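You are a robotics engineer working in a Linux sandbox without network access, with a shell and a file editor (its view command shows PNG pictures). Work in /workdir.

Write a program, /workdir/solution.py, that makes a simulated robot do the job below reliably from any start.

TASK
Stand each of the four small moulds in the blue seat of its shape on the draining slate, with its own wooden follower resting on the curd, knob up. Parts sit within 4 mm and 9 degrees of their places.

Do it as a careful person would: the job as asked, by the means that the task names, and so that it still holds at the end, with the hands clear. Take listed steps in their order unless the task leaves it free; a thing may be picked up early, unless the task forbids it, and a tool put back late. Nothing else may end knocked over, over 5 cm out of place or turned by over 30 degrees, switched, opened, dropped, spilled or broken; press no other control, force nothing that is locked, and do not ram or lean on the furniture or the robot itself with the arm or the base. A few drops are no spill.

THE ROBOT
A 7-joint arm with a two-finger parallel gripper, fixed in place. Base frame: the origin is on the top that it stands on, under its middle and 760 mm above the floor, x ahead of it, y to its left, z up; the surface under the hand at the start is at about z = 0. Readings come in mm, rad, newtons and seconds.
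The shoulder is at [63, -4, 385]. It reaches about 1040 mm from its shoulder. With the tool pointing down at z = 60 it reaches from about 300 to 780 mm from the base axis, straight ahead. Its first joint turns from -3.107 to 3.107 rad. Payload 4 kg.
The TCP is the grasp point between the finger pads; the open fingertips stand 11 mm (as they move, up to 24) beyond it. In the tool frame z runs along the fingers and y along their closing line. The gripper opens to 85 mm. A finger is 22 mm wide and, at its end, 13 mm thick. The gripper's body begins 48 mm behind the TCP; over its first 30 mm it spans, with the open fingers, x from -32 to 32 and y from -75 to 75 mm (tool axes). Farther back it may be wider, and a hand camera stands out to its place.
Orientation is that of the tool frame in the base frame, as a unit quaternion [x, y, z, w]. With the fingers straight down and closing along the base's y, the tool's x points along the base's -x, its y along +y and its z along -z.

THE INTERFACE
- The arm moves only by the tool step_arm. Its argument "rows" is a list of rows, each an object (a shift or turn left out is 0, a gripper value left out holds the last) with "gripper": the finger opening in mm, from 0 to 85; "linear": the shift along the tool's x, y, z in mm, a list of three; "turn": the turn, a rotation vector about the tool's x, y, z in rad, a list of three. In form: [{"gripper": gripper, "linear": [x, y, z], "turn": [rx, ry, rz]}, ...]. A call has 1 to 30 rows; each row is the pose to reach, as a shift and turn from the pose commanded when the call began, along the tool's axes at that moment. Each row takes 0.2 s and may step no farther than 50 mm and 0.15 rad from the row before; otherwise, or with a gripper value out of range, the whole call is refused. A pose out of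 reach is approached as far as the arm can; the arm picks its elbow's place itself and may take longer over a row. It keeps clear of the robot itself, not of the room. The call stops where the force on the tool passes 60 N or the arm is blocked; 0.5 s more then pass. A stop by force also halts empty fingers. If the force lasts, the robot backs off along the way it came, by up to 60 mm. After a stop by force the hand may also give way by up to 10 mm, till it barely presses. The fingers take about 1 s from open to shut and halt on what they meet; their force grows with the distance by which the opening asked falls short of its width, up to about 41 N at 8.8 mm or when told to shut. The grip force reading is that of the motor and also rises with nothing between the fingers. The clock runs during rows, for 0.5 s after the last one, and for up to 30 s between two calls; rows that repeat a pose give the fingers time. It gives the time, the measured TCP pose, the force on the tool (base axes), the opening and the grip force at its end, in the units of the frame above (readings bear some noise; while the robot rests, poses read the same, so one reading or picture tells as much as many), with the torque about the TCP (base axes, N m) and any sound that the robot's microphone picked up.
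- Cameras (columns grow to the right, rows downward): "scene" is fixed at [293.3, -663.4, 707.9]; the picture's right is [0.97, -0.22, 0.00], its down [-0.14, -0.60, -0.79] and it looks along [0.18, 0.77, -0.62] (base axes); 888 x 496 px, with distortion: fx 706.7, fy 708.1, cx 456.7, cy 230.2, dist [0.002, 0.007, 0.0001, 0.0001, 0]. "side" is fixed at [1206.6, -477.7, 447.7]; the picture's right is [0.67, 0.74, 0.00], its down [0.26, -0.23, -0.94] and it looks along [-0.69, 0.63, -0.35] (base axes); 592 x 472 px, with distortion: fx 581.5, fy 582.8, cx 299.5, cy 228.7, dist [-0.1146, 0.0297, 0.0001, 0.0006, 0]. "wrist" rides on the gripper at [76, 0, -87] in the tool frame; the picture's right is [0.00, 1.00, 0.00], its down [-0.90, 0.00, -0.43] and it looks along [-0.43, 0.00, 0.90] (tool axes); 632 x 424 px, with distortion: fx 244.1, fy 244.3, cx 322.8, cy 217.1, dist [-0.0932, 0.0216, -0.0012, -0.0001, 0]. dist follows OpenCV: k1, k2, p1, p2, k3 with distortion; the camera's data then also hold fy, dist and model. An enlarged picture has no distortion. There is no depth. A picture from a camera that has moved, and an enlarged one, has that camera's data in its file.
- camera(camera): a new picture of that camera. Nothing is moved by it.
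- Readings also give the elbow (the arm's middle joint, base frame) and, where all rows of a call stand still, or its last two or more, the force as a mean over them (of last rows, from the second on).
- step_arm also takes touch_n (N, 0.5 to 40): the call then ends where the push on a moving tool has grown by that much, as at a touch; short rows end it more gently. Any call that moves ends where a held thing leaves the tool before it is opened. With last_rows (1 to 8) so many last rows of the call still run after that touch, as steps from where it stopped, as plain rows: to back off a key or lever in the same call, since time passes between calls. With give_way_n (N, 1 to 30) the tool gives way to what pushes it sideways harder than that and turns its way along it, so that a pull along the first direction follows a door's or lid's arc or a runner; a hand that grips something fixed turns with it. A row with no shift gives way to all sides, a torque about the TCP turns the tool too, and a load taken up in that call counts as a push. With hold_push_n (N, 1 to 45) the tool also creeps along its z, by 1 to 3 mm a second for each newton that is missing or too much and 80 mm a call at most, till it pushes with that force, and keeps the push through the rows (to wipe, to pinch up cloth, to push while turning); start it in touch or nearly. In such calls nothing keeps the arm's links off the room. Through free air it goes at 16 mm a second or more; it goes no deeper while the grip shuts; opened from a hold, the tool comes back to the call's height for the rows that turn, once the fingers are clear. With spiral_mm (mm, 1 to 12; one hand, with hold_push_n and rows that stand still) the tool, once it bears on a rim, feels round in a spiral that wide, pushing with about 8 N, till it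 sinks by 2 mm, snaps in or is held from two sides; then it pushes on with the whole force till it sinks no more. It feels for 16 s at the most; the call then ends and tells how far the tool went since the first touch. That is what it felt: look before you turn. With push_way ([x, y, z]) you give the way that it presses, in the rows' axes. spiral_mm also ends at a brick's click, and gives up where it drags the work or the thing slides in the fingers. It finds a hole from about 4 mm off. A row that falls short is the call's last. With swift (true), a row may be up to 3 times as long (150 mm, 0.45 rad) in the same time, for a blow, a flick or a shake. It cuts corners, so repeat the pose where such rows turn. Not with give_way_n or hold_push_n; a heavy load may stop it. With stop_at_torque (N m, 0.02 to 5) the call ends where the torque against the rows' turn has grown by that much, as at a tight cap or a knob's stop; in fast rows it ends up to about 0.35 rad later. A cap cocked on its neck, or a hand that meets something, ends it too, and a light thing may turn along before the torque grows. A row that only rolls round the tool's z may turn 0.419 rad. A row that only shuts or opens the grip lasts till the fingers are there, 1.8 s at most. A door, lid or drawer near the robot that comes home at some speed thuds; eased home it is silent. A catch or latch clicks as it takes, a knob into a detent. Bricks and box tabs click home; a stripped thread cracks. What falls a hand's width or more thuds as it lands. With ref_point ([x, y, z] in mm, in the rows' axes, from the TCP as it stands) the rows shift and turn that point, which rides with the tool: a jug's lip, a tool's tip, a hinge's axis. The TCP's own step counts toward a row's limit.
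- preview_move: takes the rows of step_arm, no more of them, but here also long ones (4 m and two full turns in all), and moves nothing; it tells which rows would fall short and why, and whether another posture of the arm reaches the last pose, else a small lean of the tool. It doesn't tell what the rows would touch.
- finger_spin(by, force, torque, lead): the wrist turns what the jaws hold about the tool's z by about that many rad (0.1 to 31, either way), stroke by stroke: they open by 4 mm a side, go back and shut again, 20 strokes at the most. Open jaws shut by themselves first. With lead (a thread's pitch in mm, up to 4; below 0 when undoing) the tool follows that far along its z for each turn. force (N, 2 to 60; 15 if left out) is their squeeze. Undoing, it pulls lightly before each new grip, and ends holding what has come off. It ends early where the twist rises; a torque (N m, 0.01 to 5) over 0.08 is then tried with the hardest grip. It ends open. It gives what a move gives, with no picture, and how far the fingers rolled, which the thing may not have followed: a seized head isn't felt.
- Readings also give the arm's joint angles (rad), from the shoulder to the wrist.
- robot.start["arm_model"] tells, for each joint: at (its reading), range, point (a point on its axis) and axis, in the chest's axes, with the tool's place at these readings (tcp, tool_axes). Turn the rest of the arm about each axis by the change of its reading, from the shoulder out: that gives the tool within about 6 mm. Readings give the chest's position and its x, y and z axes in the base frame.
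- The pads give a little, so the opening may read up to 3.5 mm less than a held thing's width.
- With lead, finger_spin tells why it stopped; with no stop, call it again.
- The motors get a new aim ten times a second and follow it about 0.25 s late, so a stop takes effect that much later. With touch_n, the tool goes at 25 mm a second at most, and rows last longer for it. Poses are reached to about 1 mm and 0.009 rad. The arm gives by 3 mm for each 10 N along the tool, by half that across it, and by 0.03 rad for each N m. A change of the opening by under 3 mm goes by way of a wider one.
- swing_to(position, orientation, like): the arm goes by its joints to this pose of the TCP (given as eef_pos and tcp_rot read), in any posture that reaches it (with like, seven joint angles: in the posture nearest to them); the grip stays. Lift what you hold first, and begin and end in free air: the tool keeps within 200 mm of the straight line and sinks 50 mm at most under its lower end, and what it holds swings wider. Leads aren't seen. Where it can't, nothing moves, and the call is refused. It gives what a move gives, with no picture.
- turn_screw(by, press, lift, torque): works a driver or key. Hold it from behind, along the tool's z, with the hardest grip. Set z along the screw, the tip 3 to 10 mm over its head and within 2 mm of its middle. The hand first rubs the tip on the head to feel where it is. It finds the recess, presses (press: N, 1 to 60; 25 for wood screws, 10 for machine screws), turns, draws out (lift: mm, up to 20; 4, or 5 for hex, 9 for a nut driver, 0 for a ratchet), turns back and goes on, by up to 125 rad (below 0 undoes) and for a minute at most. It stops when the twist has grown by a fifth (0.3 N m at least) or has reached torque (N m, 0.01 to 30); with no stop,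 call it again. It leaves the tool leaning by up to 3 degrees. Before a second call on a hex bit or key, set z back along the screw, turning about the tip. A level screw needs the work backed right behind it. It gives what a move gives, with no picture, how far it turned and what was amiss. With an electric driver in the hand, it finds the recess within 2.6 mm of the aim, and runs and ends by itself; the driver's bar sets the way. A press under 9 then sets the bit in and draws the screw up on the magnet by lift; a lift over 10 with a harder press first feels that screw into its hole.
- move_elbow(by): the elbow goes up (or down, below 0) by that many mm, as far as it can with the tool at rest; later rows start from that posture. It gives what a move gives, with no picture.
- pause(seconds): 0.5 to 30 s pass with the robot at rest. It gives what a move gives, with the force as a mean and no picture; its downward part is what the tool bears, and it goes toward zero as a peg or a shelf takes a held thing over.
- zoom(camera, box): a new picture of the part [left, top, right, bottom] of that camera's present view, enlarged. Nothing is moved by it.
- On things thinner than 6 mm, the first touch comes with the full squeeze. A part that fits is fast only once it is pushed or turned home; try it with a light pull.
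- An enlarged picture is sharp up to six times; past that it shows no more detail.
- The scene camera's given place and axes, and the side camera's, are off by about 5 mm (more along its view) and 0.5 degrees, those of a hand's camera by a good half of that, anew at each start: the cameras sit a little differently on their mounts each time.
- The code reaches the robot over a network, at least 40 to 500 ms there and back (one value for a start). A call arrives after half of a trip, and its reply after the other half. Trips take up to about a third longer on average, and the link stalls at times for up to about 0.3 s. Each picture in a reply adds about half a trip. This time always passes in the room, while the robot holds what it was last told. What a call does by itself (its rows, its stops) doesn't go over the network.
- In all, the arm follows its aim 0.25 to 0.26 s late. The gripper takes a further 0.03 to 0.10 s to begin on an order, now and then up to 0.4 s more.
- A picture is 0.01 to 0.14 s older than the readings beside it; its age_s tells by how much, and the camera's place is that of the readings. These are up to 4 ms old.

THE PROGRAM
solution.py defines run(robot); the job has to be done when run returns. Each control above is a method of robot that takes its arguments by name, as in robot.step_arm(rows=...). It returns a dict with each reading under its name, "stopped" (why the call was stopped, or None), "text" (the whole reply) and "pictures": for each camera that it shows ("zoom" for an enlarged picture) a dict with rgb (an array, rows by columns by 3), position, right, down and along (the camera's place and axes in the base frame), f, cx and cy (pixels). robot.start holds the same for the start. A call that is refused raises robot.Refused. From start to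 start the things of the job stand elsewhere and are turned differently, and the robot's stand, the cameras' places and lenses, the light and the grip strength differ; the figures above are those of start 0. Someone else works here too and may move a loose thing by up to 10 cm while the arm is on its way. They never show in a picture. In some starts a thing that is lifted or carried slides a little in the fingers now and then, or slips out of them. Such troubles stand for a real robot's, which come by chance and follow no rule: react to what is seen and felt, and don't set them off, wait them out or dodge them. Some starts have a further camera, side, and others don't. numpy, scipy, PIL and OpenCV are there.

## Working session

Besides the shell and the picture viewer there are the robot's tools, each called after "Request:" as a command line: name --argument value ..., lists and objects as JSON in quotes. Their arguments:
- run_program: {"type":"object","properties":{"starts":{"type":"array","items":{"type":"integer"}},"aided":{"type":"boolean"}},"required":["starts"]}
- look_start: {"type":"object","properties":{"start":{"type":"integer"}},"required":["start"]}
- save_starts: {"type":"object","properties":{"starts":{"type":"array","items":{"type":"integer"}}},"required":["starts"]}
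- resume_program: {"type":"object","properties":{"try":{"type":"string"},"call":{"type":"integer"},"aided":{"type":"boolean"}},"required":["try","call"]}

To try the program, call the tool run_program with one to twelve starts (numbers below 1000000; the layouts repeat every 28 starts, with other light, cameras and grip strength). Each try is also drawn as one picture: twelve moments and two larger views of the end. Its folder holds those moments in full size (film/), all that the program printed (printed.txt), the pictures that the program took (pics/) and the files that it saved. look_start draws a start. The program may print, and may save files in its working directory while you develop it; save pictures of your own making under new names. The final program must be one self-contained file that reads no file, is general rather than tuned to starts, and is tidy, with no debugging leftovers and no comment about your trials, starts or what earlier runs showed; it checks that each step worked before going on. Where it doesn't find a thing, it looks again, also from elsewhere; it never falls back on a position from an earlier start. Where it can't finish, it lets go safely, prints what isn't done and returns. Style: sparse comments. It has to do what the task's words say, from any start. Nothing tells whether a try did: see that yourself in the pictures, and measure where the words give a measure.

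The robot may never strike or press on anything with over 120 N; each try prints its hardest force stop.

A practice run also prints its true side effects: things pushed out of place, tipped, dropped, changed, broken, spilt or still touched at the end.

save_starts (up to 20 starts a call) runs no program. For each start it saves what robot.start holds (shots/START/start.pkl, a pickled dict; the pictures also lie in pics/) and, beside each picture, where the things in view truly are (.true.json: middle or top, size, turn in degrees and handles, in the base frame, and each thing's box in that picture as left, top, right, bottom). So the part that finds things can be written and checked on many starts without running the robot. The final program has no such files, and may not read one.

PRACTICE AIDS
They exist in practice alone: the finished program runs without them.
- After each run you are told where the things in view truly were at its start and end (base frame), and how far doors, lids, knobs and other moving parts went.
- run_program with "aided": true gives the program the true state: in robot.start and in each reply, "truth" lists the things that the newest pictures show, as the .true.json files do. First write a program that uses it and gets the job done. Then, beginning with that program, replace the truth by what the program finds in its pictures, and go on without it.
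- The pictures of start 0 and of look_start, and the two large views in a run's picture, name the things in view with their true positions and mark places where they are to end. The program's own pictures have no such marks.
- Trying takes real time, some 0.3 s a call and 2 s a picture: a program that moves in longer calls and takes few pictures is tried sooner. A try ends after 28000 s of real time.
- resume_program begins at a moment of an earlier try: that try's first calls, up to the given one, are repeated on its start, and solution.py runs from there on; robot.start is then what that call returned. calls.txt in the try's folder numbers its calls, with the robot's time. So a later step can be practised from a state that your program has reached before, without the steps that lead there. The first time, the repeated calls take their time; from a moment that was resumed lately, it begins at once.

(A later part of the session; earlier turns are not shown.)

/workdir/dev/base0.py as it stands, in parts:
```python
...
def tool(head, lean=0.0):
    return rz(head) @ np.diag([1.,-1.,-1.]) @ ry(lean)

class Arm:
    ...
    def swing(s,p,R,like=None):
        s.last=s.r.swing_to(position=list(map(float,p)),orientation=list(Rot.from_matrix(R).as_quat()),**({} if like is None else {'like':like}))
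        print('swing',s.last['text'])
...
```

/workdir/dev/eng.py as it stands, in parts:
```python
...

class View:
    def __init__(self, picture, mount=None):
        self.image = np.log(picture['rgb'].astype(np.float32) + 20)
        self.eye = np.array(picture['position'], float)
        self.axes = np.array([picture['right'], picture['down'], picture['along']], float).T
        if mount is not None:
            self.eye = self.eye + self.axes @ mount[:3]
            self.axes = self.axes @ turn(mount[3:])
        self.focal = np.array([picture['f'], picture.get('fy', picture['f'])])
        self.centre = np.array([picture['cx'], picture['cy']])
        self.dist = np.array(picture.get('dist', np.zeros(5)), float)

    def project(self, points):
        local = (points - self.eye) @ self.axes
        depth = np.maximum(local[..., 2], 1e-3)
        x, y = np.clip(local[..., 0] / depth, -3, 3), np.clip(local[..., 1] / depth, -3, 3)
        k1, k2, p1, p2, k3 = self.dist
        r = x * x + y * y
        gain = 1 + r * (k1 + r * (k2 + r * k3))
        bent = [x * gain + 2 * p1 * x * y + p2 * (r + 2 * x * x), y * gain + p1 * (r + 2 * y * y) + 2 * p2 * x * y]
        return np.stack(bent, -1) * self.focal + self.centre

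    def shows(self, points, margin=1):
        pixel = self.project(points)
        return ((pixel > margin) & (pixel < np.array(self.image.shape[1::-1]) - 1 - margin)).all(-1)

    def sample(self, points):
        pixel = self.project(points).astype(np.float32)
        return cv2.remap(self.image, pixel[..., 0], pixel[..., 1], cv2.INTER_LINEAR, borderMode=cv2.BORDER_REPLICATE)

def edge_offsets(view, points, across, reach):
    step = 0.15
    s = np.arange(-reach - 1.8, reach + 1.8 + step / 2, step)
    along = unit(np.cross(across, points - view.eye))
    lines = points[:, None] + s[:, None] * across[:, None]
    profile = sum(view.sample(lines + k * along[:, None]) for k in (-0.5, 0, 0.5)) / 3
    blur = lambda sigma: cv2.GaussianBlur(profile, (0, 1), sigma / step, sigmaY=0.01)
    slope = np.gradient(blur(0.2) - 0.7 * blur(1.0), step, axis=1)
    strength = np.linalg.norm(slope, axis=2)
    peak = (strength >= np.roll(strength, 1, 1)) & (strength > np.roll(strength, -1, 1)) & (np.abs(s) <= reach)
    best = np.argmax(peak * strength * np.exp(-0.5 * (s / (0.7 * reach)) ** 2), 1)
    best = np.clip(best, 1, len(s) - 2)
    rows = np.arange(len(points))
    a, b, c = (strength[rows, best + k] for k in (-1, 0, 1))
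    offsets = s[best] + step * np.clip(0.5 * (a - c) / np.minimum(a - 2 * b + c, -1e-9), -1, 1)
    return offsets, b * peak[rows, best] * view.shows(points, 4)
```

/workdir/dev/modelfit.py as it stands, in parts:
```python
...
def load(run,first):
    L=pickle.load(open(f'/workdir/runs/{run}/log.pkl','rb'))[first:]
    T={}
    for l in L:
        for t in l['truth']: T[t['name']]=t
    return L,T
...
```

Request:
run_program --starts '[0]' --aided true

```text
start 0: the program ran to its end; ended at 89 s after 85 calls; force stops 0; side effects: none; picture: runs/006_start0/film.png
truly, at the start (base frame, mm): heart mould middle [373.0, -14.0, 24.0], turned 96.0 degrees; heart follower middle [347.0, 113.0, 20.0], turned -21.0 degrees; round mould middle [478.0, 12.0, 24.0], turned 180.0 degrees; round follower middle [891.0, 106.0, 20.0], turned 100.0 degrees; triangle mould middle [642.0, 18.0, 24.0], turned 68.0 degrees; triangle follower middle [499.0, -69.0, 20.0], turned 25.0 degrees; square mould middle [769.0, 28.0, 24.0], turned -124.0 degrees; square follower middle [534.0, 91.0, 20.0], turned 40.0 degrees; kitchen scale tare button middle [655.0, -194.0, 19.0], slid to -0.0 (shut 0.0, open 2.0); draining slate middle [745.0, -92.0, 12.0], turned 180.0 degrees; wooden board middle [496.0, -292.0, 15.0], turned -164.0 degrees
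truly, at the end (base frame, mm): heart mould middle [373.0, -14.0, 24.0], turned 96.0 degrees; heart follower middle [347.0, 113.0, 20.0], turned -21.0 degrees; round mould middle [479.0, 12.0, 24.0], turned 179.0 degrees; round follower middle [902.0, 103.0, 20.0], turned 106.0 degrees; triangle mould middle [642.0, 25.0, 24.0], turned 68.0 degrees; triangle follower middle [499.0, -69.0, 20.0], turned 25.0 degrees; square mould middle [767.0, 30.0, 24.0], turned -124.0 degrees; square follower middle [535.0, 91.0, 20.0], turned 40.0 degrees; draining slate middle [745.0, -92.0, 12.0], turned 180.0 degrees; cheesecloth middle [1179.0, -1.0, 0.0]; measuring jug middle [920.0, -250.0, 73.0], turned 20.0 degrees; ladle middle [1170.0, -216.0, 44.0], turned -178.0 degrees; kitchen scale tare button middle [655.0, -194.0, 19.0], slid to -0.0 (shut 0.0, open 2.0); kitchen scale middle [710.0, -280.0, 9.0], turned 180.0 degrees
truly, parts that move: kitchen scale tare button slides from 0 (shut) to 2 (open) mm: -0 at the start, -0 to -0 on the way, -0 at the end
.4, -0.2, 0.2] 80.2 0.0 38.3
move [373. -14.  42.] err [ 0.2  0.4 -0.3] None [-0.7, 0.7, 0.0] 80.2 0.1 41.0
(57.0, 40.2, [1.5, -0.3, 0.2], 43.0)
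move [373. -14.  82.] err [ 0.9  0.4 -0.1] None [0.4, -1.0, -0.3] 57.0 40.1 43.7
move [373. -14.  32.] err [ 0.7 -0.5 10.3] stopped in row 2: the force on the tool changed by as much as was asked; the commanded pose now lies on the row's line, as far along as the tool got [-0.8, 0.2, 0.5] 57.0 40.6 46.6
move [373. -14. 132.] err [-0.3  0.6  0.4] None [-0.2, -0.3, 0.0] 80.1 0.0 49.0
--- triangle mould
move [642.  18. 132.] err [-0.3 -0.6 -0.9] None [0.5, 1.1, -0.6] 80.1 0.0 51.0
move [642.  18.  92.] err [ 0.   0.  -1.1] None [0.1, 1.2, -1.0] 80.1 0.0 51.9
move [642.  18.  42.] err [0.  0.1 0.6] None [-0.4, -0.2, -0.1] 80.1 0.0 54.6
(49.6, 40.0, [0.8, 0.4, -0.1], 56.6)
move [642.  18.  82.] err [-1.5  0.8 -1.4] None [0.5, -0.3, -0.4] 49.6 40.7 57.5
move [642.  18.  32.] err [ 1.5  0.1 10.6] stopped in row 2: the force on the tool changed by as much as was asked; the commanded pose now lies on the row's line, as far along as the tool got [-1.5, -0.2, 0.0] 49.6 40.2 60.4
move [642.  18. 132.] err [0.6 0.7 0.6] None [-0.2, 0.3, 0.1] 80.3 0.1 63.0
--- square follower
move [534.  91. 132.] err [ 0.3 -0.1 -0.4] None [-1.1, 0.6, -0.7] 39.9 0.0 64.4
move [534.  91.  92.] err [-1.  -0.9 -1. ] None [0.2, -0.1, -1.0] 39.9 0.0 65.3
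move [534.  91.  42.] err [-1.1 -0.9 -0.2] None [0.5, -0.1, -0.7] 39.9 0.1 68.0
(18.0, 41.2, [-0.6, -0.3, 0.8], 69.6)
move [534.  91.  82.] err [-0.4  1.1  1.8] None [-0.1, -0.4, 0.3] 18.0 40.6 70.3
move [534.  91.  32.] err [ 0.1  0.4 10.2] stopped in row 2: the force on the tool changed by as much as was asked; the commanded pose now lies on the row's line, as far along as the tool got [0.5, 0.0, 1.3] 18.0 40.9 73.2
move [534.  91. 132.] err [ 1.6 -0.2  1.1] None [0.5, -0.9, 0.1] 40.4 0.0 75.7
--- round follower
move [891. 106. 130.] err [ 1.9 -0.2 -2.3] None [2.2, 1.0, 0.6] 40.4 0.0 78.0
move [891. 106.  90.] err [-1.7 -0.4 -3.5] None [-0.1, -0.4, 1.1] 40.4 0.1 79.7
move [891. 106.  40.] err [0.1 1.5 4.4] None [-0.8, 0.4, 0.3] 40.4 0.0 83.2
(18.0, 40.8, [-0.1, 0.6, 0.3], 84.7)
move [891. 106.  80.] err [-0.2 -2.9 -1.5] None [0.6, -0.5, -1.9] 16.7 0.1 85.4
move [891. 106.  30.] err [ 0.9 -2.3 48.7] stopped in row 1: the held thing left the tool; the commanded pose is now the measured one [0.5, 0.0, -0.4] 0.0 29.4 86.6
move [891. 106. 130.] err [ 0.2  0.9 -0.7] None [0.5, -0.6, -0.2] 39.9 0.1 88.9
```

```bash
cd /workdir; sed -n 13,62p runs/006_start0/printed.txt | cut -c1-220 | grep -v chest; python3 - <<'E'
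import pickle, cv2, numpy as np
L=pickle.load(open('/workdir/runs/006_start0/log.pkl','rb'))
H=[l for l in L if l['tag'].endswith('held')]
ims=[l['full']['rgb'][...,::-1] for l in H]
cv2.imwrite('/workdir/dev/a.jpg',np.vstack([np.hstack(ims[0:3]),np.hstack(ims[3:6])]))
S=[l for l in L if l['tag'].endswith('side')]
ims=[cv2.resize(l['zoom']['rgb'][...,::-1],(444,354)) for l in S]
cv2.imwrite('/workdir/dev/b.jpg',np.vstack([np.hstack(ims[i:i+4]) for i in range(0,12,4)]))
E
```

```text
move [478.  12. 132.] err [-0.3  0.   1.2] None [-0.4, -0.9, 0.9] 75.2 0.1 9.5
move [478.  12.  92.] err [ 1.1  0.3 -0.7] None [0.5, 1.3, -0.3] 75.2 0.0 10.4
move [478.  12.  42.] err [-0.6  0.8 -0.8] None [0.8, 0.4, -0.3] 75.2 0.0 13.1
t: 14.6
eef_pos: [477.4, 12.5, 41.1]
tcp_rot: [1.0, 0.001, -0.001, 0.001]
force: [-0.2, -0.2, -0.4]
mean force: [-0.24, 0.04, 0.28]
torque: [-0.01, 0.04, -0.02]
grip_width: 55.8
finger_force: 39.5
joint angles: [0.11, 0.887, 0.117, 1.962, -0.295, 0.311, 0.248]
elbow: [382.6, 30.3, 651.6]
joints allow a turn about the tool's z of: [4.189, -4.189]
move [478.  12.  82.] err [-0.1 -0.1  0.2] None [-0.2, -1.2, -0.4] 55.8 39.3 15.6
move [478.  12.  32.] err [1.4 0.1 8.9] stopped in row 2: the force on the tool changed by as much as was asked; the commanded pose now lies on the row's line, as far along as the tool got [-0.3, 0.3, 1.0] 55.8 40.1 18.4
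t: 18.4
eef_pos: [479.4, 12.1, 40.9]
tcp_rot: [1.0, 0.0, 0.0, -0.003]
force: [-0.3, 0.3, 1.0]
torque: [-0.05, 0.0, -0.01]
grip_width: 55.8
finger_force: 40.1
joint angles: [0.096, 0.887, 0.106, 1.957, -0.29, 0.312, 0.25]
elbow: [385.2, 26.0, 650.2]
joints allow a turn about the tool's z of: [4.189, -4.189]
stopped in row 2: the force on the tool changed by as much as was asked; the commanded pose now lies on the row's line, as far along as the tool got
move [478.  12. 132.] err [ 1.3 -0.5  1.3] None [-0.2, -0.1, 0.2] 74.8 0.0 20.9
--- square mould
move [769.  28. 130.] err [-1.6  1.1  1.7] None [-0.4, 0.7, 0.4] 71.7 0.0 23.3
move [769.  28.  90.] err [-0.6 -1.  -1.4] None [-0.6, 0.0, 0.0] 71.7 0.2 24.3
move [769.  28.  40.] err [ 0.7 -1.7 -1.2] None [0.3, 0.4, -0.2] 71.7 0.0 26.9
(50.7, 39.7, [-0.4, 0.6, 0.9], 28.4)
move [769.  28.  80.] err [ 0.7 -0.9  0. ] None [-0.1, 0.0, -0.2] 50.7 39.4 29.4
move [769.  28.  30.] err [0.7 1.4 9.6] stopped in row 2: the force on the tool changed by as much as was asked; the commanded pose now lies on the row's line, as far along as the tool got [-0.4, 0.5, 1.0] 50.7 39.8 32.4
move [769.  28. 130.] err [0.3 1.3 1.1] None [0.4, -0.5, -0.4] 72.2 0.1 34.7
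--- heart mould
move [373. -14. 132.] err [-2.1  0.1  0.7] None [0.0, 0.1, -0.3] 80.2 0.1 37.4
move [373. -14.  92.] err [ 0.9  1.1 -1.9] None [0.4, -0.2, 0.2] 80.2 0.0 38.3
move [373. -14.  42.] err [ 0.2  0.4 -0.3] None [-0.7, 0.7, 0.0] 80.2 0.1 41.0
(57.0, 40.2, [1.5, -0.3, 0.2], 43.0)
move [373. -14.  82.] err [ 0.9  0.4 -0.1] None [0.4, -1.0, -0.3] 57.0 40.1 43.7
move [373. -14.  32.] err [ 0.7 -0.5 10.3] stopped in row 2: the force on the tool changed by as much as was asked; the commanded pose now lies on the row's line, as far along as the tool got [-0.8, 0.2, 0.5] 57.0 40.6 4
move [373. -14. 132.] err [-0.3  0.6  0.4] None [-0.2, -0.3, 0.0] 80.1 0.0 49.0
--- triangle mould
move [642.  18. 132.] err [-0.3 -0.6 -0.9] None [0.5, 1.1, -0.6] 80.1 0.0 51.0
```

View /workdir/dev/a.jpg

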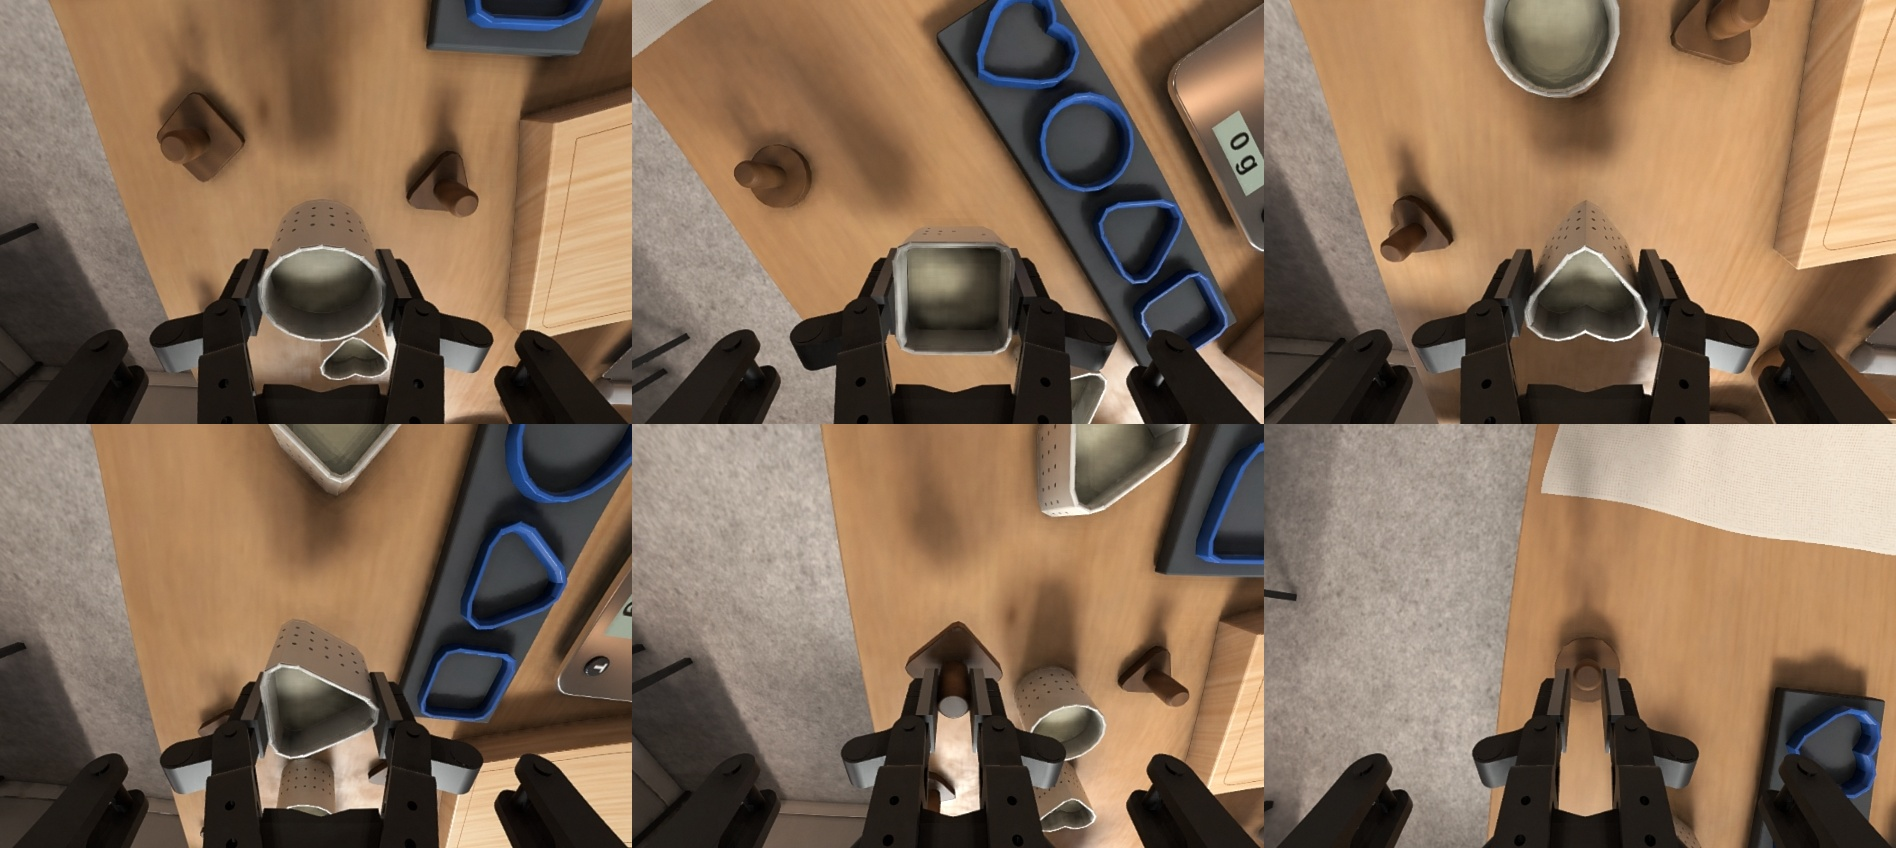

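View /workdir/dev/b.jpg

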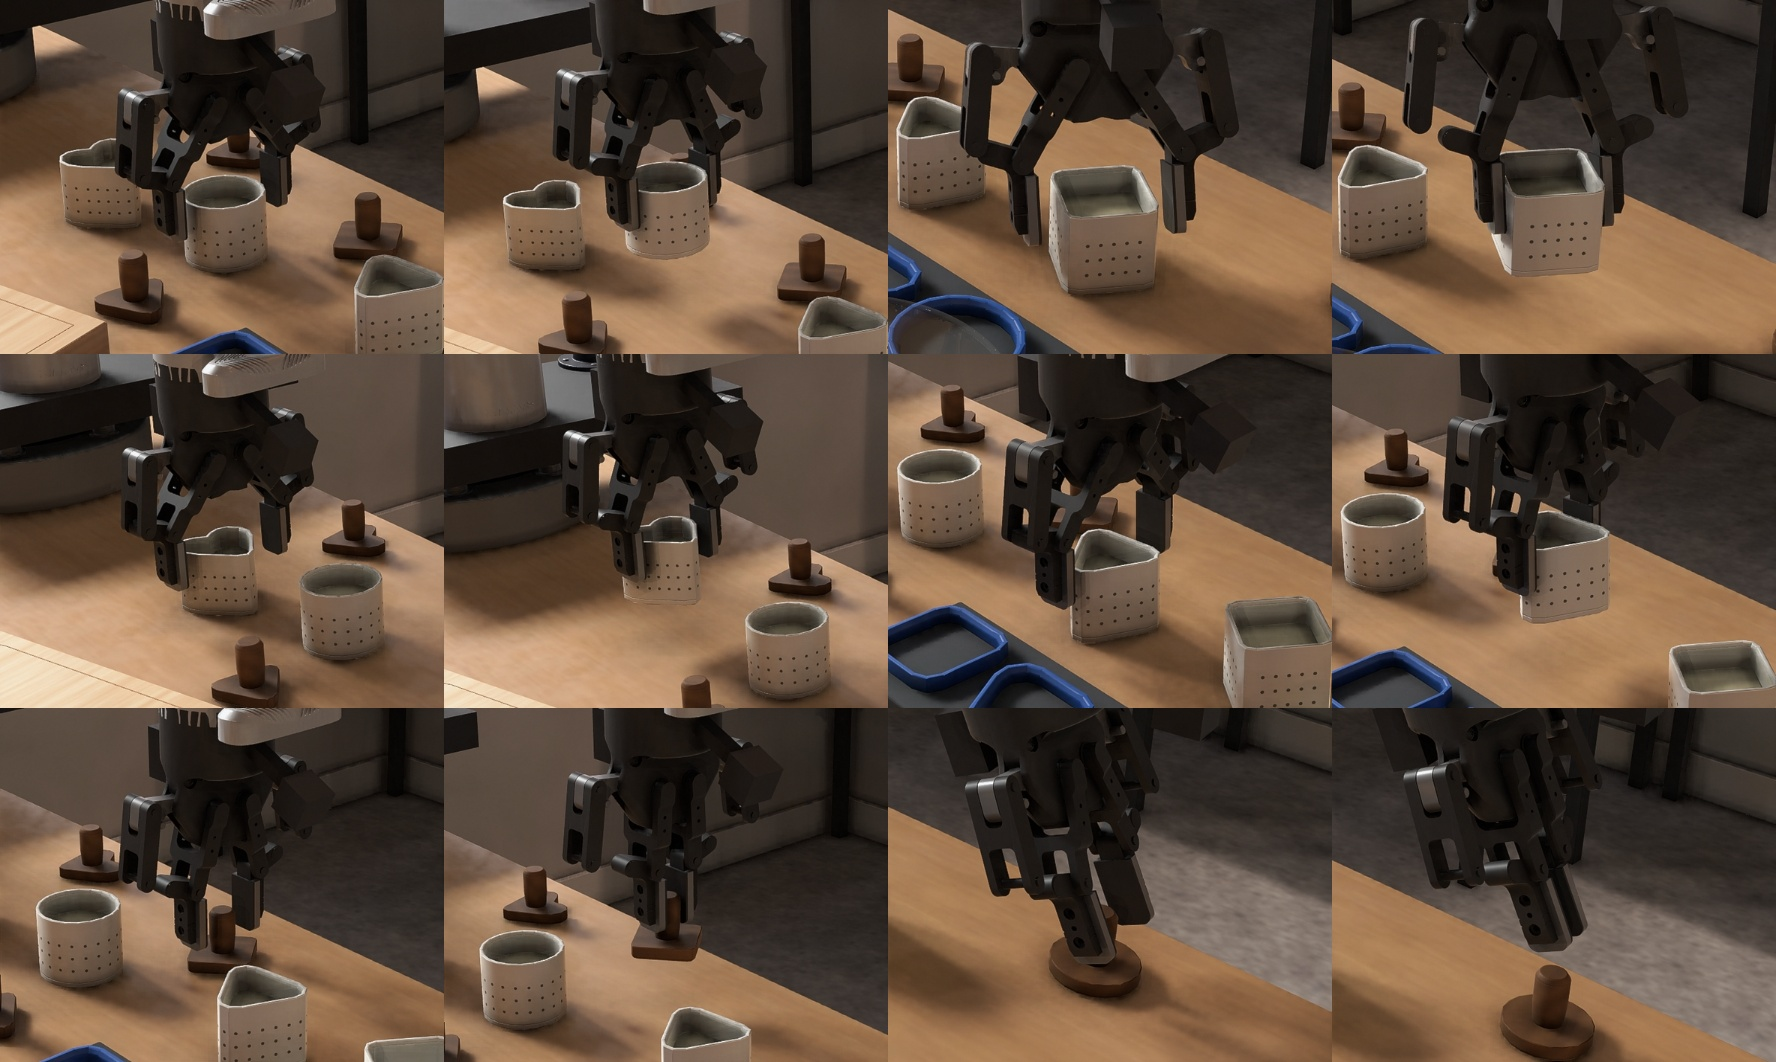

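```bash
cd /workdir; cat dev/base0.py | sed "s/            print('move'.*//; s/^        print('zoom'.*//; s/^        print('swing'.*//" > solution.py; cat >> solution.py <<'E'
def run(robot):
    a=Arm(robot)
    rng=np.random.default_rng(0)
    out=[]
    for p0,lean in (([600,50,200],0.26),([860,0,150],0.4)):
        R=tool(0.2,lean); a.swing(p0,R,like=[0,0.7,0,1.5,0,1.1,0]); cmd=np.array(p0,float)
        def st(d,n=1,tag='',**kw):
            nonlocal cmd
            d=np.array(d,float); cmd=cmd+d
            a.last=robot.step_arm(rows=[dict(linear=list(R.T@d*(i+1)/n)) for i in range(n)],**kw)
            print(tag,d.round(1),'e',(a.p-cmd).round(1),(Rot.from_matrix(a.R@R.T).as_rotvec()*1000).round(0),a.last['stopped'])
        st([0,0,0]); st([0,0,0],3)
        st([0,0,-20],2); st([0,0,0],3); st([0,0,-5]); st([0,0,-5]); st([0,0,-5],tag='T',touch_n=4);st([0,0,-15],tag='T',touch_n=4)
        for d in ([1,0,0],[1,0,0],[-1,0,0],[0,1,0],[0,-1,0],[0,-.5,0]): st(d)
        st([0,0,20]); st([0,0,-20],tag='T',touch_n=4); st([0,0,20]); st([0,0,-20],tag='T',touch_n=4)
E
```

```text
(no output)
```

Request:
run_program --starts '[0]'

```text
start 0: the program ran to its end; ended at 43 s after 38 calls; force stops 0; side effects: none; picture: runs/007_start0/film.png
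truly, at the start (base frame, mm): heart mould middle [373.0, -14.0, 24.0], turned 96.0 degrees; heart follower middle [347.0, 113.0, 20.0], turned -21.0 degrees; round mould middle [478.0, 12.0, 24.0], turned 180.0 degrees; round follower middle [891.0, 106.0, 20.0], turned 100.0 degrees; triangle mould middle [642.0, 18.0, 24.0], turned 68.0 degrees; triangle follower middle [499.0, -69.0, 20.0], turned 25.0 degrees; square mould middle [769.0, 28.0, 24.0], turned -124.0 degrees; square follower middle [534.0, 91.0, 20.0], turned 40.0 degrees; kitchen scale tare button middle [655.0, -194.0, 19.0], slid to -0.0 (shut 0.0, open 2.0); draining slate middle [745.0, -92.0, 12.0], turned 180.0 degrees; wooden board middle [496.0, -292.0, 15.0], turned -164.0 degrees
truly, at the end (base frame, mm): heart mould middle [373.0, -14.0, 24.0], turned 96.0 degrees; heart follower middle [347.0, 113.0, 20.0], turned -21.0 degrees; round mould middle [478.0, 12.0, 24.0], turned 180.0 degrees; round follower middle [891.0, 106.0, 20.0], turned 100.0 degrees; triangle mould middle [642.0, 18.0, 24.0], turned 68.0 degrees; triangle follower middle [499.0, -69.0, 20.0], turned 25.0 degrees; square mould middle [769.0, 28.0, 24.0], turned -124.0 degrees; square follower middle [534.0, 91.0, 20.0], turned 40.0 degrees; draining slate middle [745.0, -92.0, 12.0], turned 180.0 degrees; measuring jug middle [920.0, -250.0, 73.0], turned 20.0 degrees; kitchen scale tare button middle [655.0, -194.0, 19.0], slid to -0.0 (shut 0.0, open 2.0); ladle middle [1170.0, -216.0, 44.0], turned -178.0 degrees; kitchen scale middle [710.0, -280.0, 9.0], turned 180.0 degrees; cheesecloth middle [1179.0, -1.0, 0.0]
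truly, parts that move: kitchen scale tare button slides from 0 (shut) to 2 (open) mm: -0 at the start, -0 to -0 on the way, -0 at the end
 [0. 0. 0.] e [ 0.2 -0.4  0. ] [-0.  4. -2.] None
 [0. 0. 0.] e [ 0.3 -0.4  0.1] [-0.  4. -2.] None
 [  0.   0. -20.] e [ 0.1  1.4 -0.3] [-0.  4. -2.] None
 [0. 0. 0.] e [0.1 1.1 0.1] [-0.  4. -2.] None
 [ 0.  0. -5.] e [ 0.   0.4 -0.6] [-0.  4. -2.] None
 [ 0.  0. -5.] e [-0.6  0.3 -0.6] [-0.  4. -2.] None
T [ 0.  0. -5.] e [-0.3  0.5 -0.6] [-0.  4. -2.] None
T [  0.   0. -15.] e [-0.9 -0.9 -0.7] [-0.  4. -2.] None
 [1. 0. 0.] e [-0.6  0.2 -0.3] [-0.  4. -2.] None
 [1. 0. 0.] e [-0.5 -0.3 -0.4] [-0.  4. -2.] None
 [-1.  0.  0.] e [-0.8 -1.1 -0.3] [-0.  4. -2.] None
 [0. 1. 0.] e [-0.7 -0.9  0.4] [-0.  4. -2.] None
 [ 0. -1.  0.] e [0.4 0.  0.5] [-0.  4. -2.] None
 [ 0.  -0.5  0. ] e [ 0.2 -0.8  0.1] [-0.  4. -2.] None
 [ 0.  0. 20.] e [-1.  -0.4 -0.3] [-2.  2. -2.] None
T [  0.   0. -20.] e [-1.  -0.6  0.6] [-0.  4. -2.] None
 [ 0.  0. 20.] e [-1.  -0.7  0.1] [-2.  2. -2.] None
T [  0.   0. -20.] e [-0.4  0.6  0.3] [-0.  4. -2.] None
 [0. 0. 0.] e [-0.2  0.4  0.2] [-2. -1.  4.] None
 [0. 0. 0.] e [-0.2  0.4  0.1] [-2. -1.  4.] None
 [  0.   0. -20.] e [-0.2  0.5 -0.6] [-2. -1.  4.] None
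 [0. 0. 0.] e [-0.2  0.5 -0.6] [-2. -1.  4.] None
 [ 0.  0. -5.] e [ 0.1 -0.7 -0.3] [-2. -1.  4.] None
 [ 0.  0. -5.] e [ 0.1  0.3 -0.1] [-0. -1.  4.] None
T [ 0.  0. -5.] e [1.  0.4 0.2] [-0. -1.  4.] None
T [  0.   0. -15.] e [ 0.8  0.6 -0.1] [-0. -1.  4.] None
 [1. 0. 0.] e [ 0.8  0.7 -0.1] [-2. -1.  4.] None
 [1. 0. 0.] e [ 0.7  0.2 -0.4] [-2. -1.  4.] None
 [-1.  0.  0.] e [ 0.4  0.8 -0.7] [-0. -1.  4.] None
 [0. 1. 0.] e [-0.2  0.8 -0.7] [-0. -1.  4.] None
 [ 0. -1.  0.] e [ 0.1 -0.1  0.5] [-0. -1.  4.] None
 [ 0.  -0.5  0. ] e [0.  0.9 0.5] [-0. -1.  4.] None
 [ 0.  0. 20.] e [ 0.  -0.1 -1.1] [-0. -1.  4.] None
T [  0.   0. -20.] e [-0.8 -0.1 -1. ] [-0. -1.  4.] None
 [ 0.  0. 20.] e [-0.2 -0.4 -0.7] [-2. -1.  4.] None
T [  0.   0. -20.] e [-0.4 -0.7  0.1] [-0. -1.  4.] None
```

```bash
cd /workdir; mkdir -p src; cat > src/1_geometry.py <<'E'
"""Stand four cheese moulds in their seats on the slate and lay each one's follower on its curd.

Lengths are in mm, poses are 4x4 matrices in the base frame. A part's origin is the middle of its foot.
"""
import cv2
import numpy as np
from scipy.ndimage import maximum_filter
from scipy.spatial import ConvexHull
from scipy.spatial.transform import Rotation

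UP = np.array([0.0, 0.0, 1.0])
inverse = np.linalg.inv
norm = np.linalg.norm


# Geometry

def unit(v):
    return v / np.maximum(norm(v, axis=-1, keepdims=True), 1e-12)


def wrap(angle):
    return (angle + np.pi) % (2 * np.pi) - np.pi


def turn(vector):
    return cv2.Rodrigues(np.array(vector, float))[0]


def turn_between(a, b):
    return Rotation.from_matrix(b[:3, :3] @ a[:3, :3].T).as_rotvec()


def pose(rotation, position):
    m = np.eye(4)
    m[:3, :3], m[:3, 3] = rotation, position
    return m


def upright(x, y, z, yaw):
    return pose(turn(yaw * UP), (x, y, z))


def shifted(m, by):
    return pose(m[:3, :3], m[:3, 3] + by)


def apply(m, points):
    return points @ m[:3, :3].T + m[:3, 3]


def yaw_of(m):
    return np.arctan2(m[1, 0] - m[0, 1], m[0, 0] + m[1, 1])


def tilt_of(m):
    return np.degrees(np.arccos(np.clip(m[2, 2], -1, 1)))


def apart(a, b):
    return norm(a[:2, 3] - b[:2, 3])


def repeated(corner, times):
    z = np.array([complex(*p) for p in corner])
    z = np.concatenate([z * np.exp(2j * np.pi * k / times) for k in range(times)])
    return np.c_[z.real, z.imag]


def mirrored(half):
    return np.array(half + [(-x, y) for x, y in half[-2:0:-1]])


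def ring(polygon, grow, z):
    along = unit(np.roll(polygon, -1, 0) - polygon)
    out = np.c_[along[:, 1], -along[:, 0]]
    before = np.roll(out, 1, 0)
    mitre = (out + before) / (1 + (out * before).sum(1))[:, None]
    return np.c_[polygon + grow * mitre, np.full(len(polygon), z)]


def loft(polygon, profile):
    return np.array([ring(polygon, grow, z) for grow, z in profile])


def box(low, high):
    (x0, y0, z0), (x1, y1, z1) = np.minimum(low, high), np.maximum(low, high)
    return loft(np.array([(x0, y0), (x1, y0), (x1, y1), (x0, y1)], float), [(0, z0), (0, z1)])


class Solid:
    """A body made of lofts (stacks of rings). A hollow loft ends inside itself, on a floor whose edge shows."""

    def __init__(self, lofts, hollow=False, capped=True, spacing=2.0):
        edges, triangles = [], []
        for rings in lofts:
            ahead = np.roll(rings, -1, 1)
            n = rings.shape[1]
            sides = unit(np.cross((ahead - rings)[:-1], rings[1:] - rings[:-1]))
            faces = [np.tile(-UP, (n, 1)), *sides, np.tile(-UP if hollow else UP, (n, 1))]
            for k in range(len(rings)):
                edges += zip(rings[k], ahead[k], faces[k + 1], faces[k])
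            for k in range(len(rings) - 1):
                edges += zip(rings[k], rings[k + 1], np.roll(sides[k], 1, 0), sides[k])
                triangles += [*zip(rings[k], ahead[k], ahead[k + 1]), *zip(rings[k], ahead[k + 1], rings[k + 1])]
            if capped:
                triangles += zip(ahead[0], rings[0], [rings[0].mean(0)] * n)
                triangles += zip(rings[-1], ahead[-1], [rings[-1].mean(0)] * n)
        self.triangles = np.array(triangles)
        self.vertices = np.concatenate([rings.reshape(-1, 3) for rings in lofts])
        self.middle = (self.vertices.min(0) + self.vertices.max(0)) / 2
        self.planes = np.unique(ConvexHull(self.vertices).equations.round(3), axis=0)
        a, b, left, right = map(np.array, zip(*edges))
        length = norm(b - a, axis=1)
        counts = np.maximum(1, np.round(length / spacing)).astype(int)
        edge = np.repeat(np.arange(len(a)), counts)
        share = np.concatenate([(np.arange(c) + 0.5) / c for c in counts])[:, None]
        self.points = a[edge] * (1 - share) + b[edge] * share
        self.tangents, self.lengths = unit(b - a)[edge], (length / counts)[edge]
        self.left, self.right = left[edge], right[edge]

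    def contour(self, where, eye, screens=None):
        """The outline seen from the eye: points, outward directions across the line of sight, lengths."""
        sight = (eye - where[:3, 3]) @ where[:3, :3] - self.points
        front = np.einsum('ij,ij->i', sight, self.left) > 0
        keep = front != (np.einsum('ij,ij->i', sight, self.right) > 0)
        points = apply(where, self.points[keep])
        tangents = self.tangents[keep] @ where[:3, :3].T * np.where(front[keep], 1, -1)[:, None]
        across = np.cross(tangents, unit(eye - points))
        lengths, across = self.lengths[keep] * norm(across, axis=1), unit(across)
        triangles = apply(where, self.triangles)
        if screens is not None:
            triangles = np.concatenate([triangles, screens])
        seen = ~hidden(points + 0.05 * across, eye, triangles)
        return points[seen], across[seen], lengths[seen]

    def distance(self, where, points):
        local = (points - where[:3, 3]) @ where[:3, :3]
        return (local @ self.planes[:, :3].T + self.planes[:, 3]).max(1).min()


def hidden(points, eye, triangles):
    a, b, c = (triangles - eye).transpose(1, 0, 2)
    bc = np.cross(b, c)
    volume = np.einsum('ij,ij->i', a, bc)
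    facing = volume < -1e-3
    a, b, c, scale = a[facing], b[facing], c[facing], volume[facing, None]
    u, v, w = ((points - eye) @ (side / scale).T for side in (bc[facing], np.cross(c, a), np.cross(a, b)))
    return ((u > 0) & (v > 0) & (w > 0) & (u + v + w > 1.003)).any(1)


# The things of the job

OUTLINES = {
    'heart': mirrored([(0, -30.7), (6.9, -26.8), (23.9, -4.9), (28.4, 5.1), (27.9, 15.1), (21.9, 23.0),
                       (14.0, 25.6), (7.1, 23.6), (0, 19.1)]),
    'round': repeated([(27.9, 0)], 20),
    'triangle': repeated([(9.5, 24.4), (3.8, 29.2), (-3.8, 29.2), (-9.5, 24.4)], 3),
    'square': repeated([(25.4, 17.5), (23.1, 23.1), (17.5, 25.4)], 4),
}
SYMMETRY = {'heart': 1, 'round': 20, 'triangle': 3, 'square': 4}
SEAT_PLACE = {'heart': -118.5, 'round': -39.5, 'triangle': 39.5, 'square': 118.5}
SLATE_TOP, SEAT_TOP, MOULD_TOP, CURD, KNOB_RADIUS = 13.0, 23.0, 48.0, 32.5, 9.0
MOULD_PROFILE = [(0, 0), (0, 47.7), (-0.8, MOULD_TOP), (-2.9, 45.7), (-2.9, CURD)]
SEAT_PROFILE = [(5.6, 13.3), (5.6, 22.5), (4.4, SEAT_TOP), (1.1, 19.8), (1.1, 13.3)]
PLATE_PROFILE = [(-4.1, 0.3), (-4.1, 8.7)]
KNOB = loft(repeated([(KNOB_RADIUS + 0.1, 0)], 16), [(-1.0, 8.7), (0, 22), (0, 35), (-2.4, 39)])

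SOLIDS = {}
for _shape, _outline in OUTLINES.items():
    SOLIDS[_shape, 'mould'] = Solid([loft(_outline, MOULD_PROFILE)], hollow=True)
    SOLIDS[_shape, 'follower'] = Solid([loft(_outline, PLATE_PROFILE), KNOB])
SEATS = Solid([loft(OUTLINES[s] + (u, 0), SEAT_PROFILE) for s, u in SEAT_PLACE.items()], hollow=True, capped=False)
SLATE = Solid([box((-160, -44, 0), (160, 44, SEAT_TOP))])


E
cat > src/3_arm.py <<'E'
# The arm

SHOULDER = np.array([60.0, 0.0, 385.0])
WRIST_TO_TCP = 309.0
DOWNWARD = np.diag([1.0, -1.0, -1.0])


def tool_rotation(heading, lean, roll=0.0):
    """Fingers down with the camera towards the heading; a lean swings the fingers that way."""
    return turn(heading * UP) @ DOWNWARD @ turn((0, lean, 0)) @ turn((roll, 0, 0))


def tool_angles(tool):
    minus_heading, lean, roll = Rotation.from_matrix(DOWNWARD @ tool[:3, :3]).as_euler('ZYX')
    return -minus_heading, lean, roll


def bearing(point):
    return np.arctan2(point[1] - SHOULDER[1], point[0] - SHOULDER[0])


def polar(tool):
    """Radius, bearing, height, heading from that bearing, lean and roll."""
    heading, lean, roll = tool_angles(tool)
    p = tool[:3, 3]
    return np.array([norm((p - SHOULDER)[:2]), bearing(p), p[2], wrap(heading - bearing(p)), lean, roll])


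def from_polar(radius, angle, height, twist, lean, roll=0.0):
    place = (SHOULDER[0] + radius * np.cos(angle), SHOULDER[1] + radius * np.sin(angle), height)
    return pose(tool_rotation(angle + twist, lean, roll), place)


def stretch(tool):
    return norm(tool[:3, 3] - WRIST_TO_TCP * tool[:3, 2] - SHOULDER)


def sweep(start, goal, pace):
    """Poses from start to goal round the shoulder, eased at both ends."""
    coarse = np.array([from_polar(*p) for p in np.linspace(start, goal, 7)])
    length = norm(np.diff(coarse[:, :3, 3], axis=0), axis=1).max() * 6
    angle = max(norm(turn_between(a, b)) for a, b in zip(coarse, coarse[1:])) * 6
    count = int(max(length / pace, angle / 0.13)) + 1
    steps = np.ones(count) if count < 2 else np.r_[0.5, np.ones(count), 0.6, 0.25]
    return [from_polar(*(start + (goal - start) * s)) for s in np.cumsum(steps) / steps.sum()]


class Arm:
    def __init__(self, robot):
        self.robot = robot
        self.reading = robot.start
        self.aim = self.tool
        self.lens = robot.start['pictures']['wrist']
        axes = np.array([self.lens[k] for k in ('right', 'down', 'along')]).T
        self.camera_in_tool = inverse(self.tool) @ pose(axes, self.lens['position'])
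        self.mount_error = np.zeros(6)

    @property
    def tool(self):
        return pose(Rotation.from_quat(self.reading['tcp_rot']).as_matrix(), self.reading['eef_pos'])

    @property
    def opening(self):
        return self.reading['grip_width']

    def follow(self, poses, opening=None, **options):
        """Runs through the poses; gives the reason if the arm was stopped."""
        for first in range(0, len(poses), 30):
            chunk, rows = poses[first:first + 30], []
            for target in chunk:
                step = inverse(self.aim) @ target
                rows.append({'linear': step[:3, 3].tolist(), 'turn': turn_between(np.eye(4), step).tolist()})
                if opening is not None:
                    rows[-1]['gripper'] = float(np.clip(opening, 0, 85))
            self.reading = self.robot.step_arm(rows=rows, **options)
            miss = self.tool[:3, 3] - chunk[-1][:3, 3]
            twist = turn_between(chunk[-1], self.tool)
            if self.reading['stopped'] or norm(miss) > 6 or norm(twist) > 0.04:
                self.aim = self.tool
                return self.reading['stopped'] or 'fell short'
            # The tool wanders a little round its aim, so a reading only nudges the estimate of it.
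            self.aim = pose(turn(0.4 * twist) @ chunk[-1][:3, :3], chunk[-1][:3, 3] + 0.3 * miss)
        return None

    def here(self):
        now = polar(self.aim)
        last_joint = self.reading['joint angles'][6]
        if abs(now[3]) > 2.6 and now[3] * last_joint < 0:
            now[3] += 2 * np.pi * np.sign(last_joint)
        return now

    def line(self, goal, pace=20.0, **options):
        shift, twist = goal[:3, 3] - self.aim[:3, 3], turn_between(self.aim, goal)
        count = int(max(norm(shift) / pace, norm(twist) / 0.1)) + 1
        shares = np.arange(1, count + 1) / count
        return self.follow([pose(turn(s * twist) @ self.aim[:3, :3], self.aim[:3, 3] + s * shift) for s in shares],
                           **options)

    def travel(self, goal, height, pace=40.0, **options):
        """Up to the height, across, and down to the goal."""
        start, end = self.here(), polar(goal)
        stops = [start, start.copy(), end.copy(), end]
        stops[1][2], stops[2][2] = max(height, start[2]), max(height, end[2])
        poses = [p for a, b in zip(stops, stops[1:]) if np.abs(a - b).max() > 1e-6 for p in sweep(a, b, pace)]
        return self.follow(poses + [goal], **options)

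    def swing(self, goal):
        """To the goal by the joints, with the elbow up and the wrist unwound."""
        _, angle, _, twist, _, _ = polar(goal)
        self.reading = self.robot.swing_to(position=goal[:3, 3].tolist(),
                                           orientation=Rotation.from_matrix(goal[:3, :3]).as_quat().tolist(),
                                           like=[float(angle), 0.5, 0.0, 1.5, 0.0, 0.8, float(twist)])
        self.aim = self.tool

    def grip(self, opening):
        self.reading = self.robot.step_arm(rows=[{'gripper': float(np.clip(opening, 0, 85))}])

    def viewpoint(self, point, distance, heading, lean, slant=0.0):
        """The tool pose that has the camera this far from the point, slanted off the vertical towards the heading."""
        rotation = tool_rotation(heading, lean)
        way = np.array([np.cos(heading) * np.sin(slant), np.sin(heading) * np.sin(slant), np.cos(slant)])
        return pose(rotation, point + distance * way - rotation @ self.camera_in_tool[:3, 3])

    def zoom(self, point, radius):
        camera = self.tool @ self.camera_in_tool
        right, down, along = camera[:3, :3].T
        whole = View({**self.lens, 'position': camera[:3, 3], 'right': right, 'down': down, 'along': along})
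        pixels = whole.project(point + radius * np.array([right, -right, down, -down]))
        size = np.array(self.lens['rgb'].shape[1::-1])
        half = np.clip(np.ptp(pixels, axis=0) / 2, 36, size / 2)
        middle = np.clip((pixels.min(0) + pixels.max(0)) / 2, half, size - half)
        corners = [int(v) for v in np.r_[middle - half, middle + half]]
        return self.robot.zoom(camera='wrist', box=corners)['pictures']['zoom']

    def photograph(self):
        return self.robot.camera(camera='wrist')['pictures']['wrist']


E
python3 - <<'E'
import re
s=open('/workdir/dev/eng.py').read()
v=s[s.index('class View'):s.index('def edge_offsets')]
open('/workdir/src/2_vision.py','w').write(v+'\n')
E
cat > dev/collect.py <<'E'
import pickle
def run(robot):
    a=Arm(robot); log=[]; T={}
    def note(r):
        for t in r.get('truth') or []: T[t['name']]=t
    note(robot.start)
    class Spy:
        def __getattr__(s,n):
            f=getattr(robot,n)
            def g(**k):
                r=f(**k); note(r); return r
            return g
    a.robot=Spy()
    def keep(tag,pic):
        p=dict(pic); p['png']=cv2.imencode('.png',p.pop('rgb'))[1]
        log.append(dict(tag=tag,pic=p,tool=a.tool,w=a.opening,T=dict(T)))
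    def go(g,h,**k):
        r=a.travel(g,h,**k)
        if r: print('stopped',r,polar(g).round(2),a.reading['joint angles'])
    b=bearing(a.tool[:3,3]); a.line(shifted(a.tool,(360-a.tool[2,3])*UP),40)
    a.swing(from_polar(480,b,400,0,0.35))
    for k in sorted((-0.8,0,0.8),key=lambda k:k*np.sign(-b)):
        go(from_polar(480,k,400,0,0.35),300); keep('around',a.photograph())
    c=np.array([*T['draining slate']['centre'][:2],20.]); b=bearing(c)
    for dist,tw,lean,sl,rad in ((330,0,0.44,0,170),(260,1.57,0.3,0.1,130),(260,-1.57,0.3,0.1,130),(300,-1.57,0.0,0.6,130)):
        go(a.viewpoint(c,dist,b+tw,lean,sl),150); keep('slate',a.zoom(c,rad))
    P={n:np.array(t['centre']) for n,t in T.items() if 'mould' in n or 'follower' in n}
    bs=[bearing(p) for p in P.values()]
    for r,db in ((680,0.6),(380,0.9)):
        for k in np.arange(min(bs)+0.1,max(bs)+db/2,db):
            pt=from_polar(r,k,20,0,0)[:3,3]
            go(a.viewpoint(pt,380,k,0.35,0.0),250); keep('survey',a.zoom(pt+20*unit(pt),200))
    rng=np.random.default_rng(int(abs(a.lens['position'][0])))
    for n,p in sorted(P.items(),key=lambda x:x[1][0]):
        p=np.array(T[n]['centre']); far=norm(p[:2])>720
        tw=rng.uniform(-1,1)*(0.3 if far else 2.2); lean=0.5 if far else rng.choice([0.1,0.26,0.4])
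        if norm(p[:2])<450: tw=rng.choice([-1,1])*rng.uniform(1.3,2.2)
        go(a.viewpoint(p,200,bearing(p)+tw,lean,0.3-0.6*lean),130); keep(n,a.zoom(p,75))
    pickle.dump(log,open('log.pkl','wb'))
E
cat src/1_geometry.py src/2_vision.py src/3_arm.py dev/collect.py > solution.py; python3 -c "
import solution as s, numpy as np, time
t=s.pose(s.tool_rotation(0.7,0.3,0.1),(500,100,50)); print(s.tool_angles(t), np.abs(s.from_polar(*s.polar(t))-t).max())
for n,o in s.SOLIDS.items():
    t=time.time()
    for i in range(100): p=o.contour(s.upright(0,0,0,i),np.array([100,50,300.]))
    print(n,len(p[0]),len(o.planes),(time.time()-t)*10)
"
```

```text
(np.float64(0.7), np.float64(0.30000000000000004), np.float64(0.09999999999999998)) 5.684341886080802e-14
('heart', 'mould') 214 28 1.3063263893127441
('heart', 'follower') 139 58 0.6803035736083984
('round', 'mould') 207 42 1.367802619934082
('round', 'follower') 146 74 0.6839323043823242
('triangle', 'mould') 203 26 0.7032322883605957
('triangle', 'follower') 130 62 0.9399509429931641
('square', 'mould') 225 26 1.3069462776184082
('square', 'follower') 150 58 0.6659817695617676
```

Request:
run_program --starts '[21,3]' --aided true

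```text
start 21: the program ran to its end; ended at 84 s after 37 calls; force stops 0; side effects: none; picture: runs/008_start21/film.png
truly, at the start (base frame, mm): heart mould middle [446.0, 42.0, 24.0], turned -10.0 degrees; heart follower middle [346.0, -28.0, 20.0], turned 6.0 degrees; round mould middle [426.0, -51.0, 24.0], turned -7.0 degrees; round follower middle [596.0, -22.0, 20.0], turned 127.0 degrees; triangle mould middle [692.0, -18.0, 24.0], turned -41.0 degrees; triangle follower middle [269.0, -9.0, 20.0], turned -41.0 degrees; square mould middle [658.0, 79.0, 24.0], turned 9.0 degrees; square follower middle [571.0, 67.0, 20.0], turned 117.0 degrees
truly, at the end (base frame, mm): heart mould middle [446.0, 42.0, 24.0], turned -10.0 degrees; heart follower middle [346.0, -28.0, 20.0], turned 6.0 degrees; round mould middle [426.0, -51.0, 24.0], turned -7.0 degrees; round follower middle [596.0, -22.0, 20.0], turned 127.0 degrees; triangle mould middle [692.0, -18.0, 24.0], turned -41.0 degrees; triangle follower middle [269.0, -9.0, 20.0], turned -41.0 degrees; square mould middle [658.0, 79.0, 24.0], turned 9.0 degrees; square follower middle [571.0, 67.0, 20.0], turned 117.0 degrees; draining slate middle [645.0, -142.0, 12.0], turned 180.0 degrees; kitchen scale tare button middle [555.0, -244.0, 19.0], slid to -0.0 (shut 0.0, open 2.0); measuring jug middle [820.0, -300.0, 73.0], turned 20.0 degrees; kitchen scale middle [610.0, -330.0, 9.0], turned 180.0 degrees; ladle middle [1070.0, -265.0, 44.0], turned -178.0 degrees; cheesecloth middle [1079.0, -51.0, 0.0]; wooden board middle [396.0, -342.0, 15.0], turned -164.0 degrees
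truly, parts that move: kitchen scale tare button slides from 0 (shut) to 2 (open) mm: -0 at the start, -0 to -0 on the way, -0 at the end
stopped fell short [ 2.0907e+02  5.0000e-02  1.2070e+02 -1.5800e+00  1.0000e-01  0.0000e+00] [-0.407, 0.574, -0.846, 2.531, 1.241, 0.595, -2.82]

start 3: the program ran to its end; ended at 84 s after 41 calls; force stops 0; side effects: none; picture: runs/008_start3/film.png
truly, at the start (base frame, mm): heart mould middle [248.0, -353.0, 24.0], turned 12.0 degrees; heart follower middle [340.0, -244.0, 20.0], turned -138.0 degrees; round mould middle [114.0, -262.0, 24.0], turned 162.0 degrees; round follower middle [508.0, -416.0, 20.0], turned 156.0 degrees; triangle mould middle [422.0, -469.0, 24.0], turned 116.0 degrees; triangle follower middle [522.0, -587.0, 20.0], turned 12.0 degrees; square mould middle [393.0, -336.0, 24.0], turned 158.0 degrees; square follower middle [577.0, -488.0, 20.0], turned -43.0 degrees; kitchen scale tare button middle [220.0, -565.0, 19.0], slid to -0.0 (shut 0.0, open 2.0); wooden board middle [39.0, -522.0, 15.0], turned 151.0 degrees; kitchen scale middle [198.0, -665.0, 9.0], turned 135.0 degrees; draining slate middle [356.0, -556.0, 12.0], turned 135.0 degrees; dough scraper middle [-172.0, -480.0, 9.0], turned 132.0 degrees; measuring jug middle [368.0, -792.0, 73.0], turned -25.0 degrees
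truly, at the end (base frame, mm): heart mould middle [248.0, -353.0, 24.0], turned 12.0 degrees; heart follower middle [340.0, -244.0, 20.0], turned -138.0 degrees; round mould middle [114.0, -262.0, 24.0], turned 162.0 degrees; round follower middle [508.0, -416.0, 20.0], turned 156.0 degrees; triangle mould middle [422.0, -469.0, 24.0], turned 116.0 degrees; triangle follower middle [522.0, -587.0, 20.0], turned 12.0 degrees; square mould middle [393.0, -336.0, 24.0], turned 158.0 degrees; square follower middle [577.0, -488.0, 20.0], turned -43.0 degrees; draining slate middle [356.0, -556.0, 12.0], turned 135.0 degrees; kitchen scale tare button middle [220.0, -565.0, 19.0], slid to -0.0 (shut 0.0, open 2.0); measuring jug middle [368.0, -792.0, 73.0], turned -25.0 degrees; cheesecloth middle [727.0, -799.0, 0.0]; kitchen scale middle [198.0, -665.0, 9.0], turned 135.0 degrees; ladle middle [569.0, -944.0, 44.0], turned 137.0 degrees
truly, parts that move: kitchen scale tare button slides from 0 (shut) to 2 (open) mm: -0 at the start, -0 to -0 on the way, -0 at the end
```

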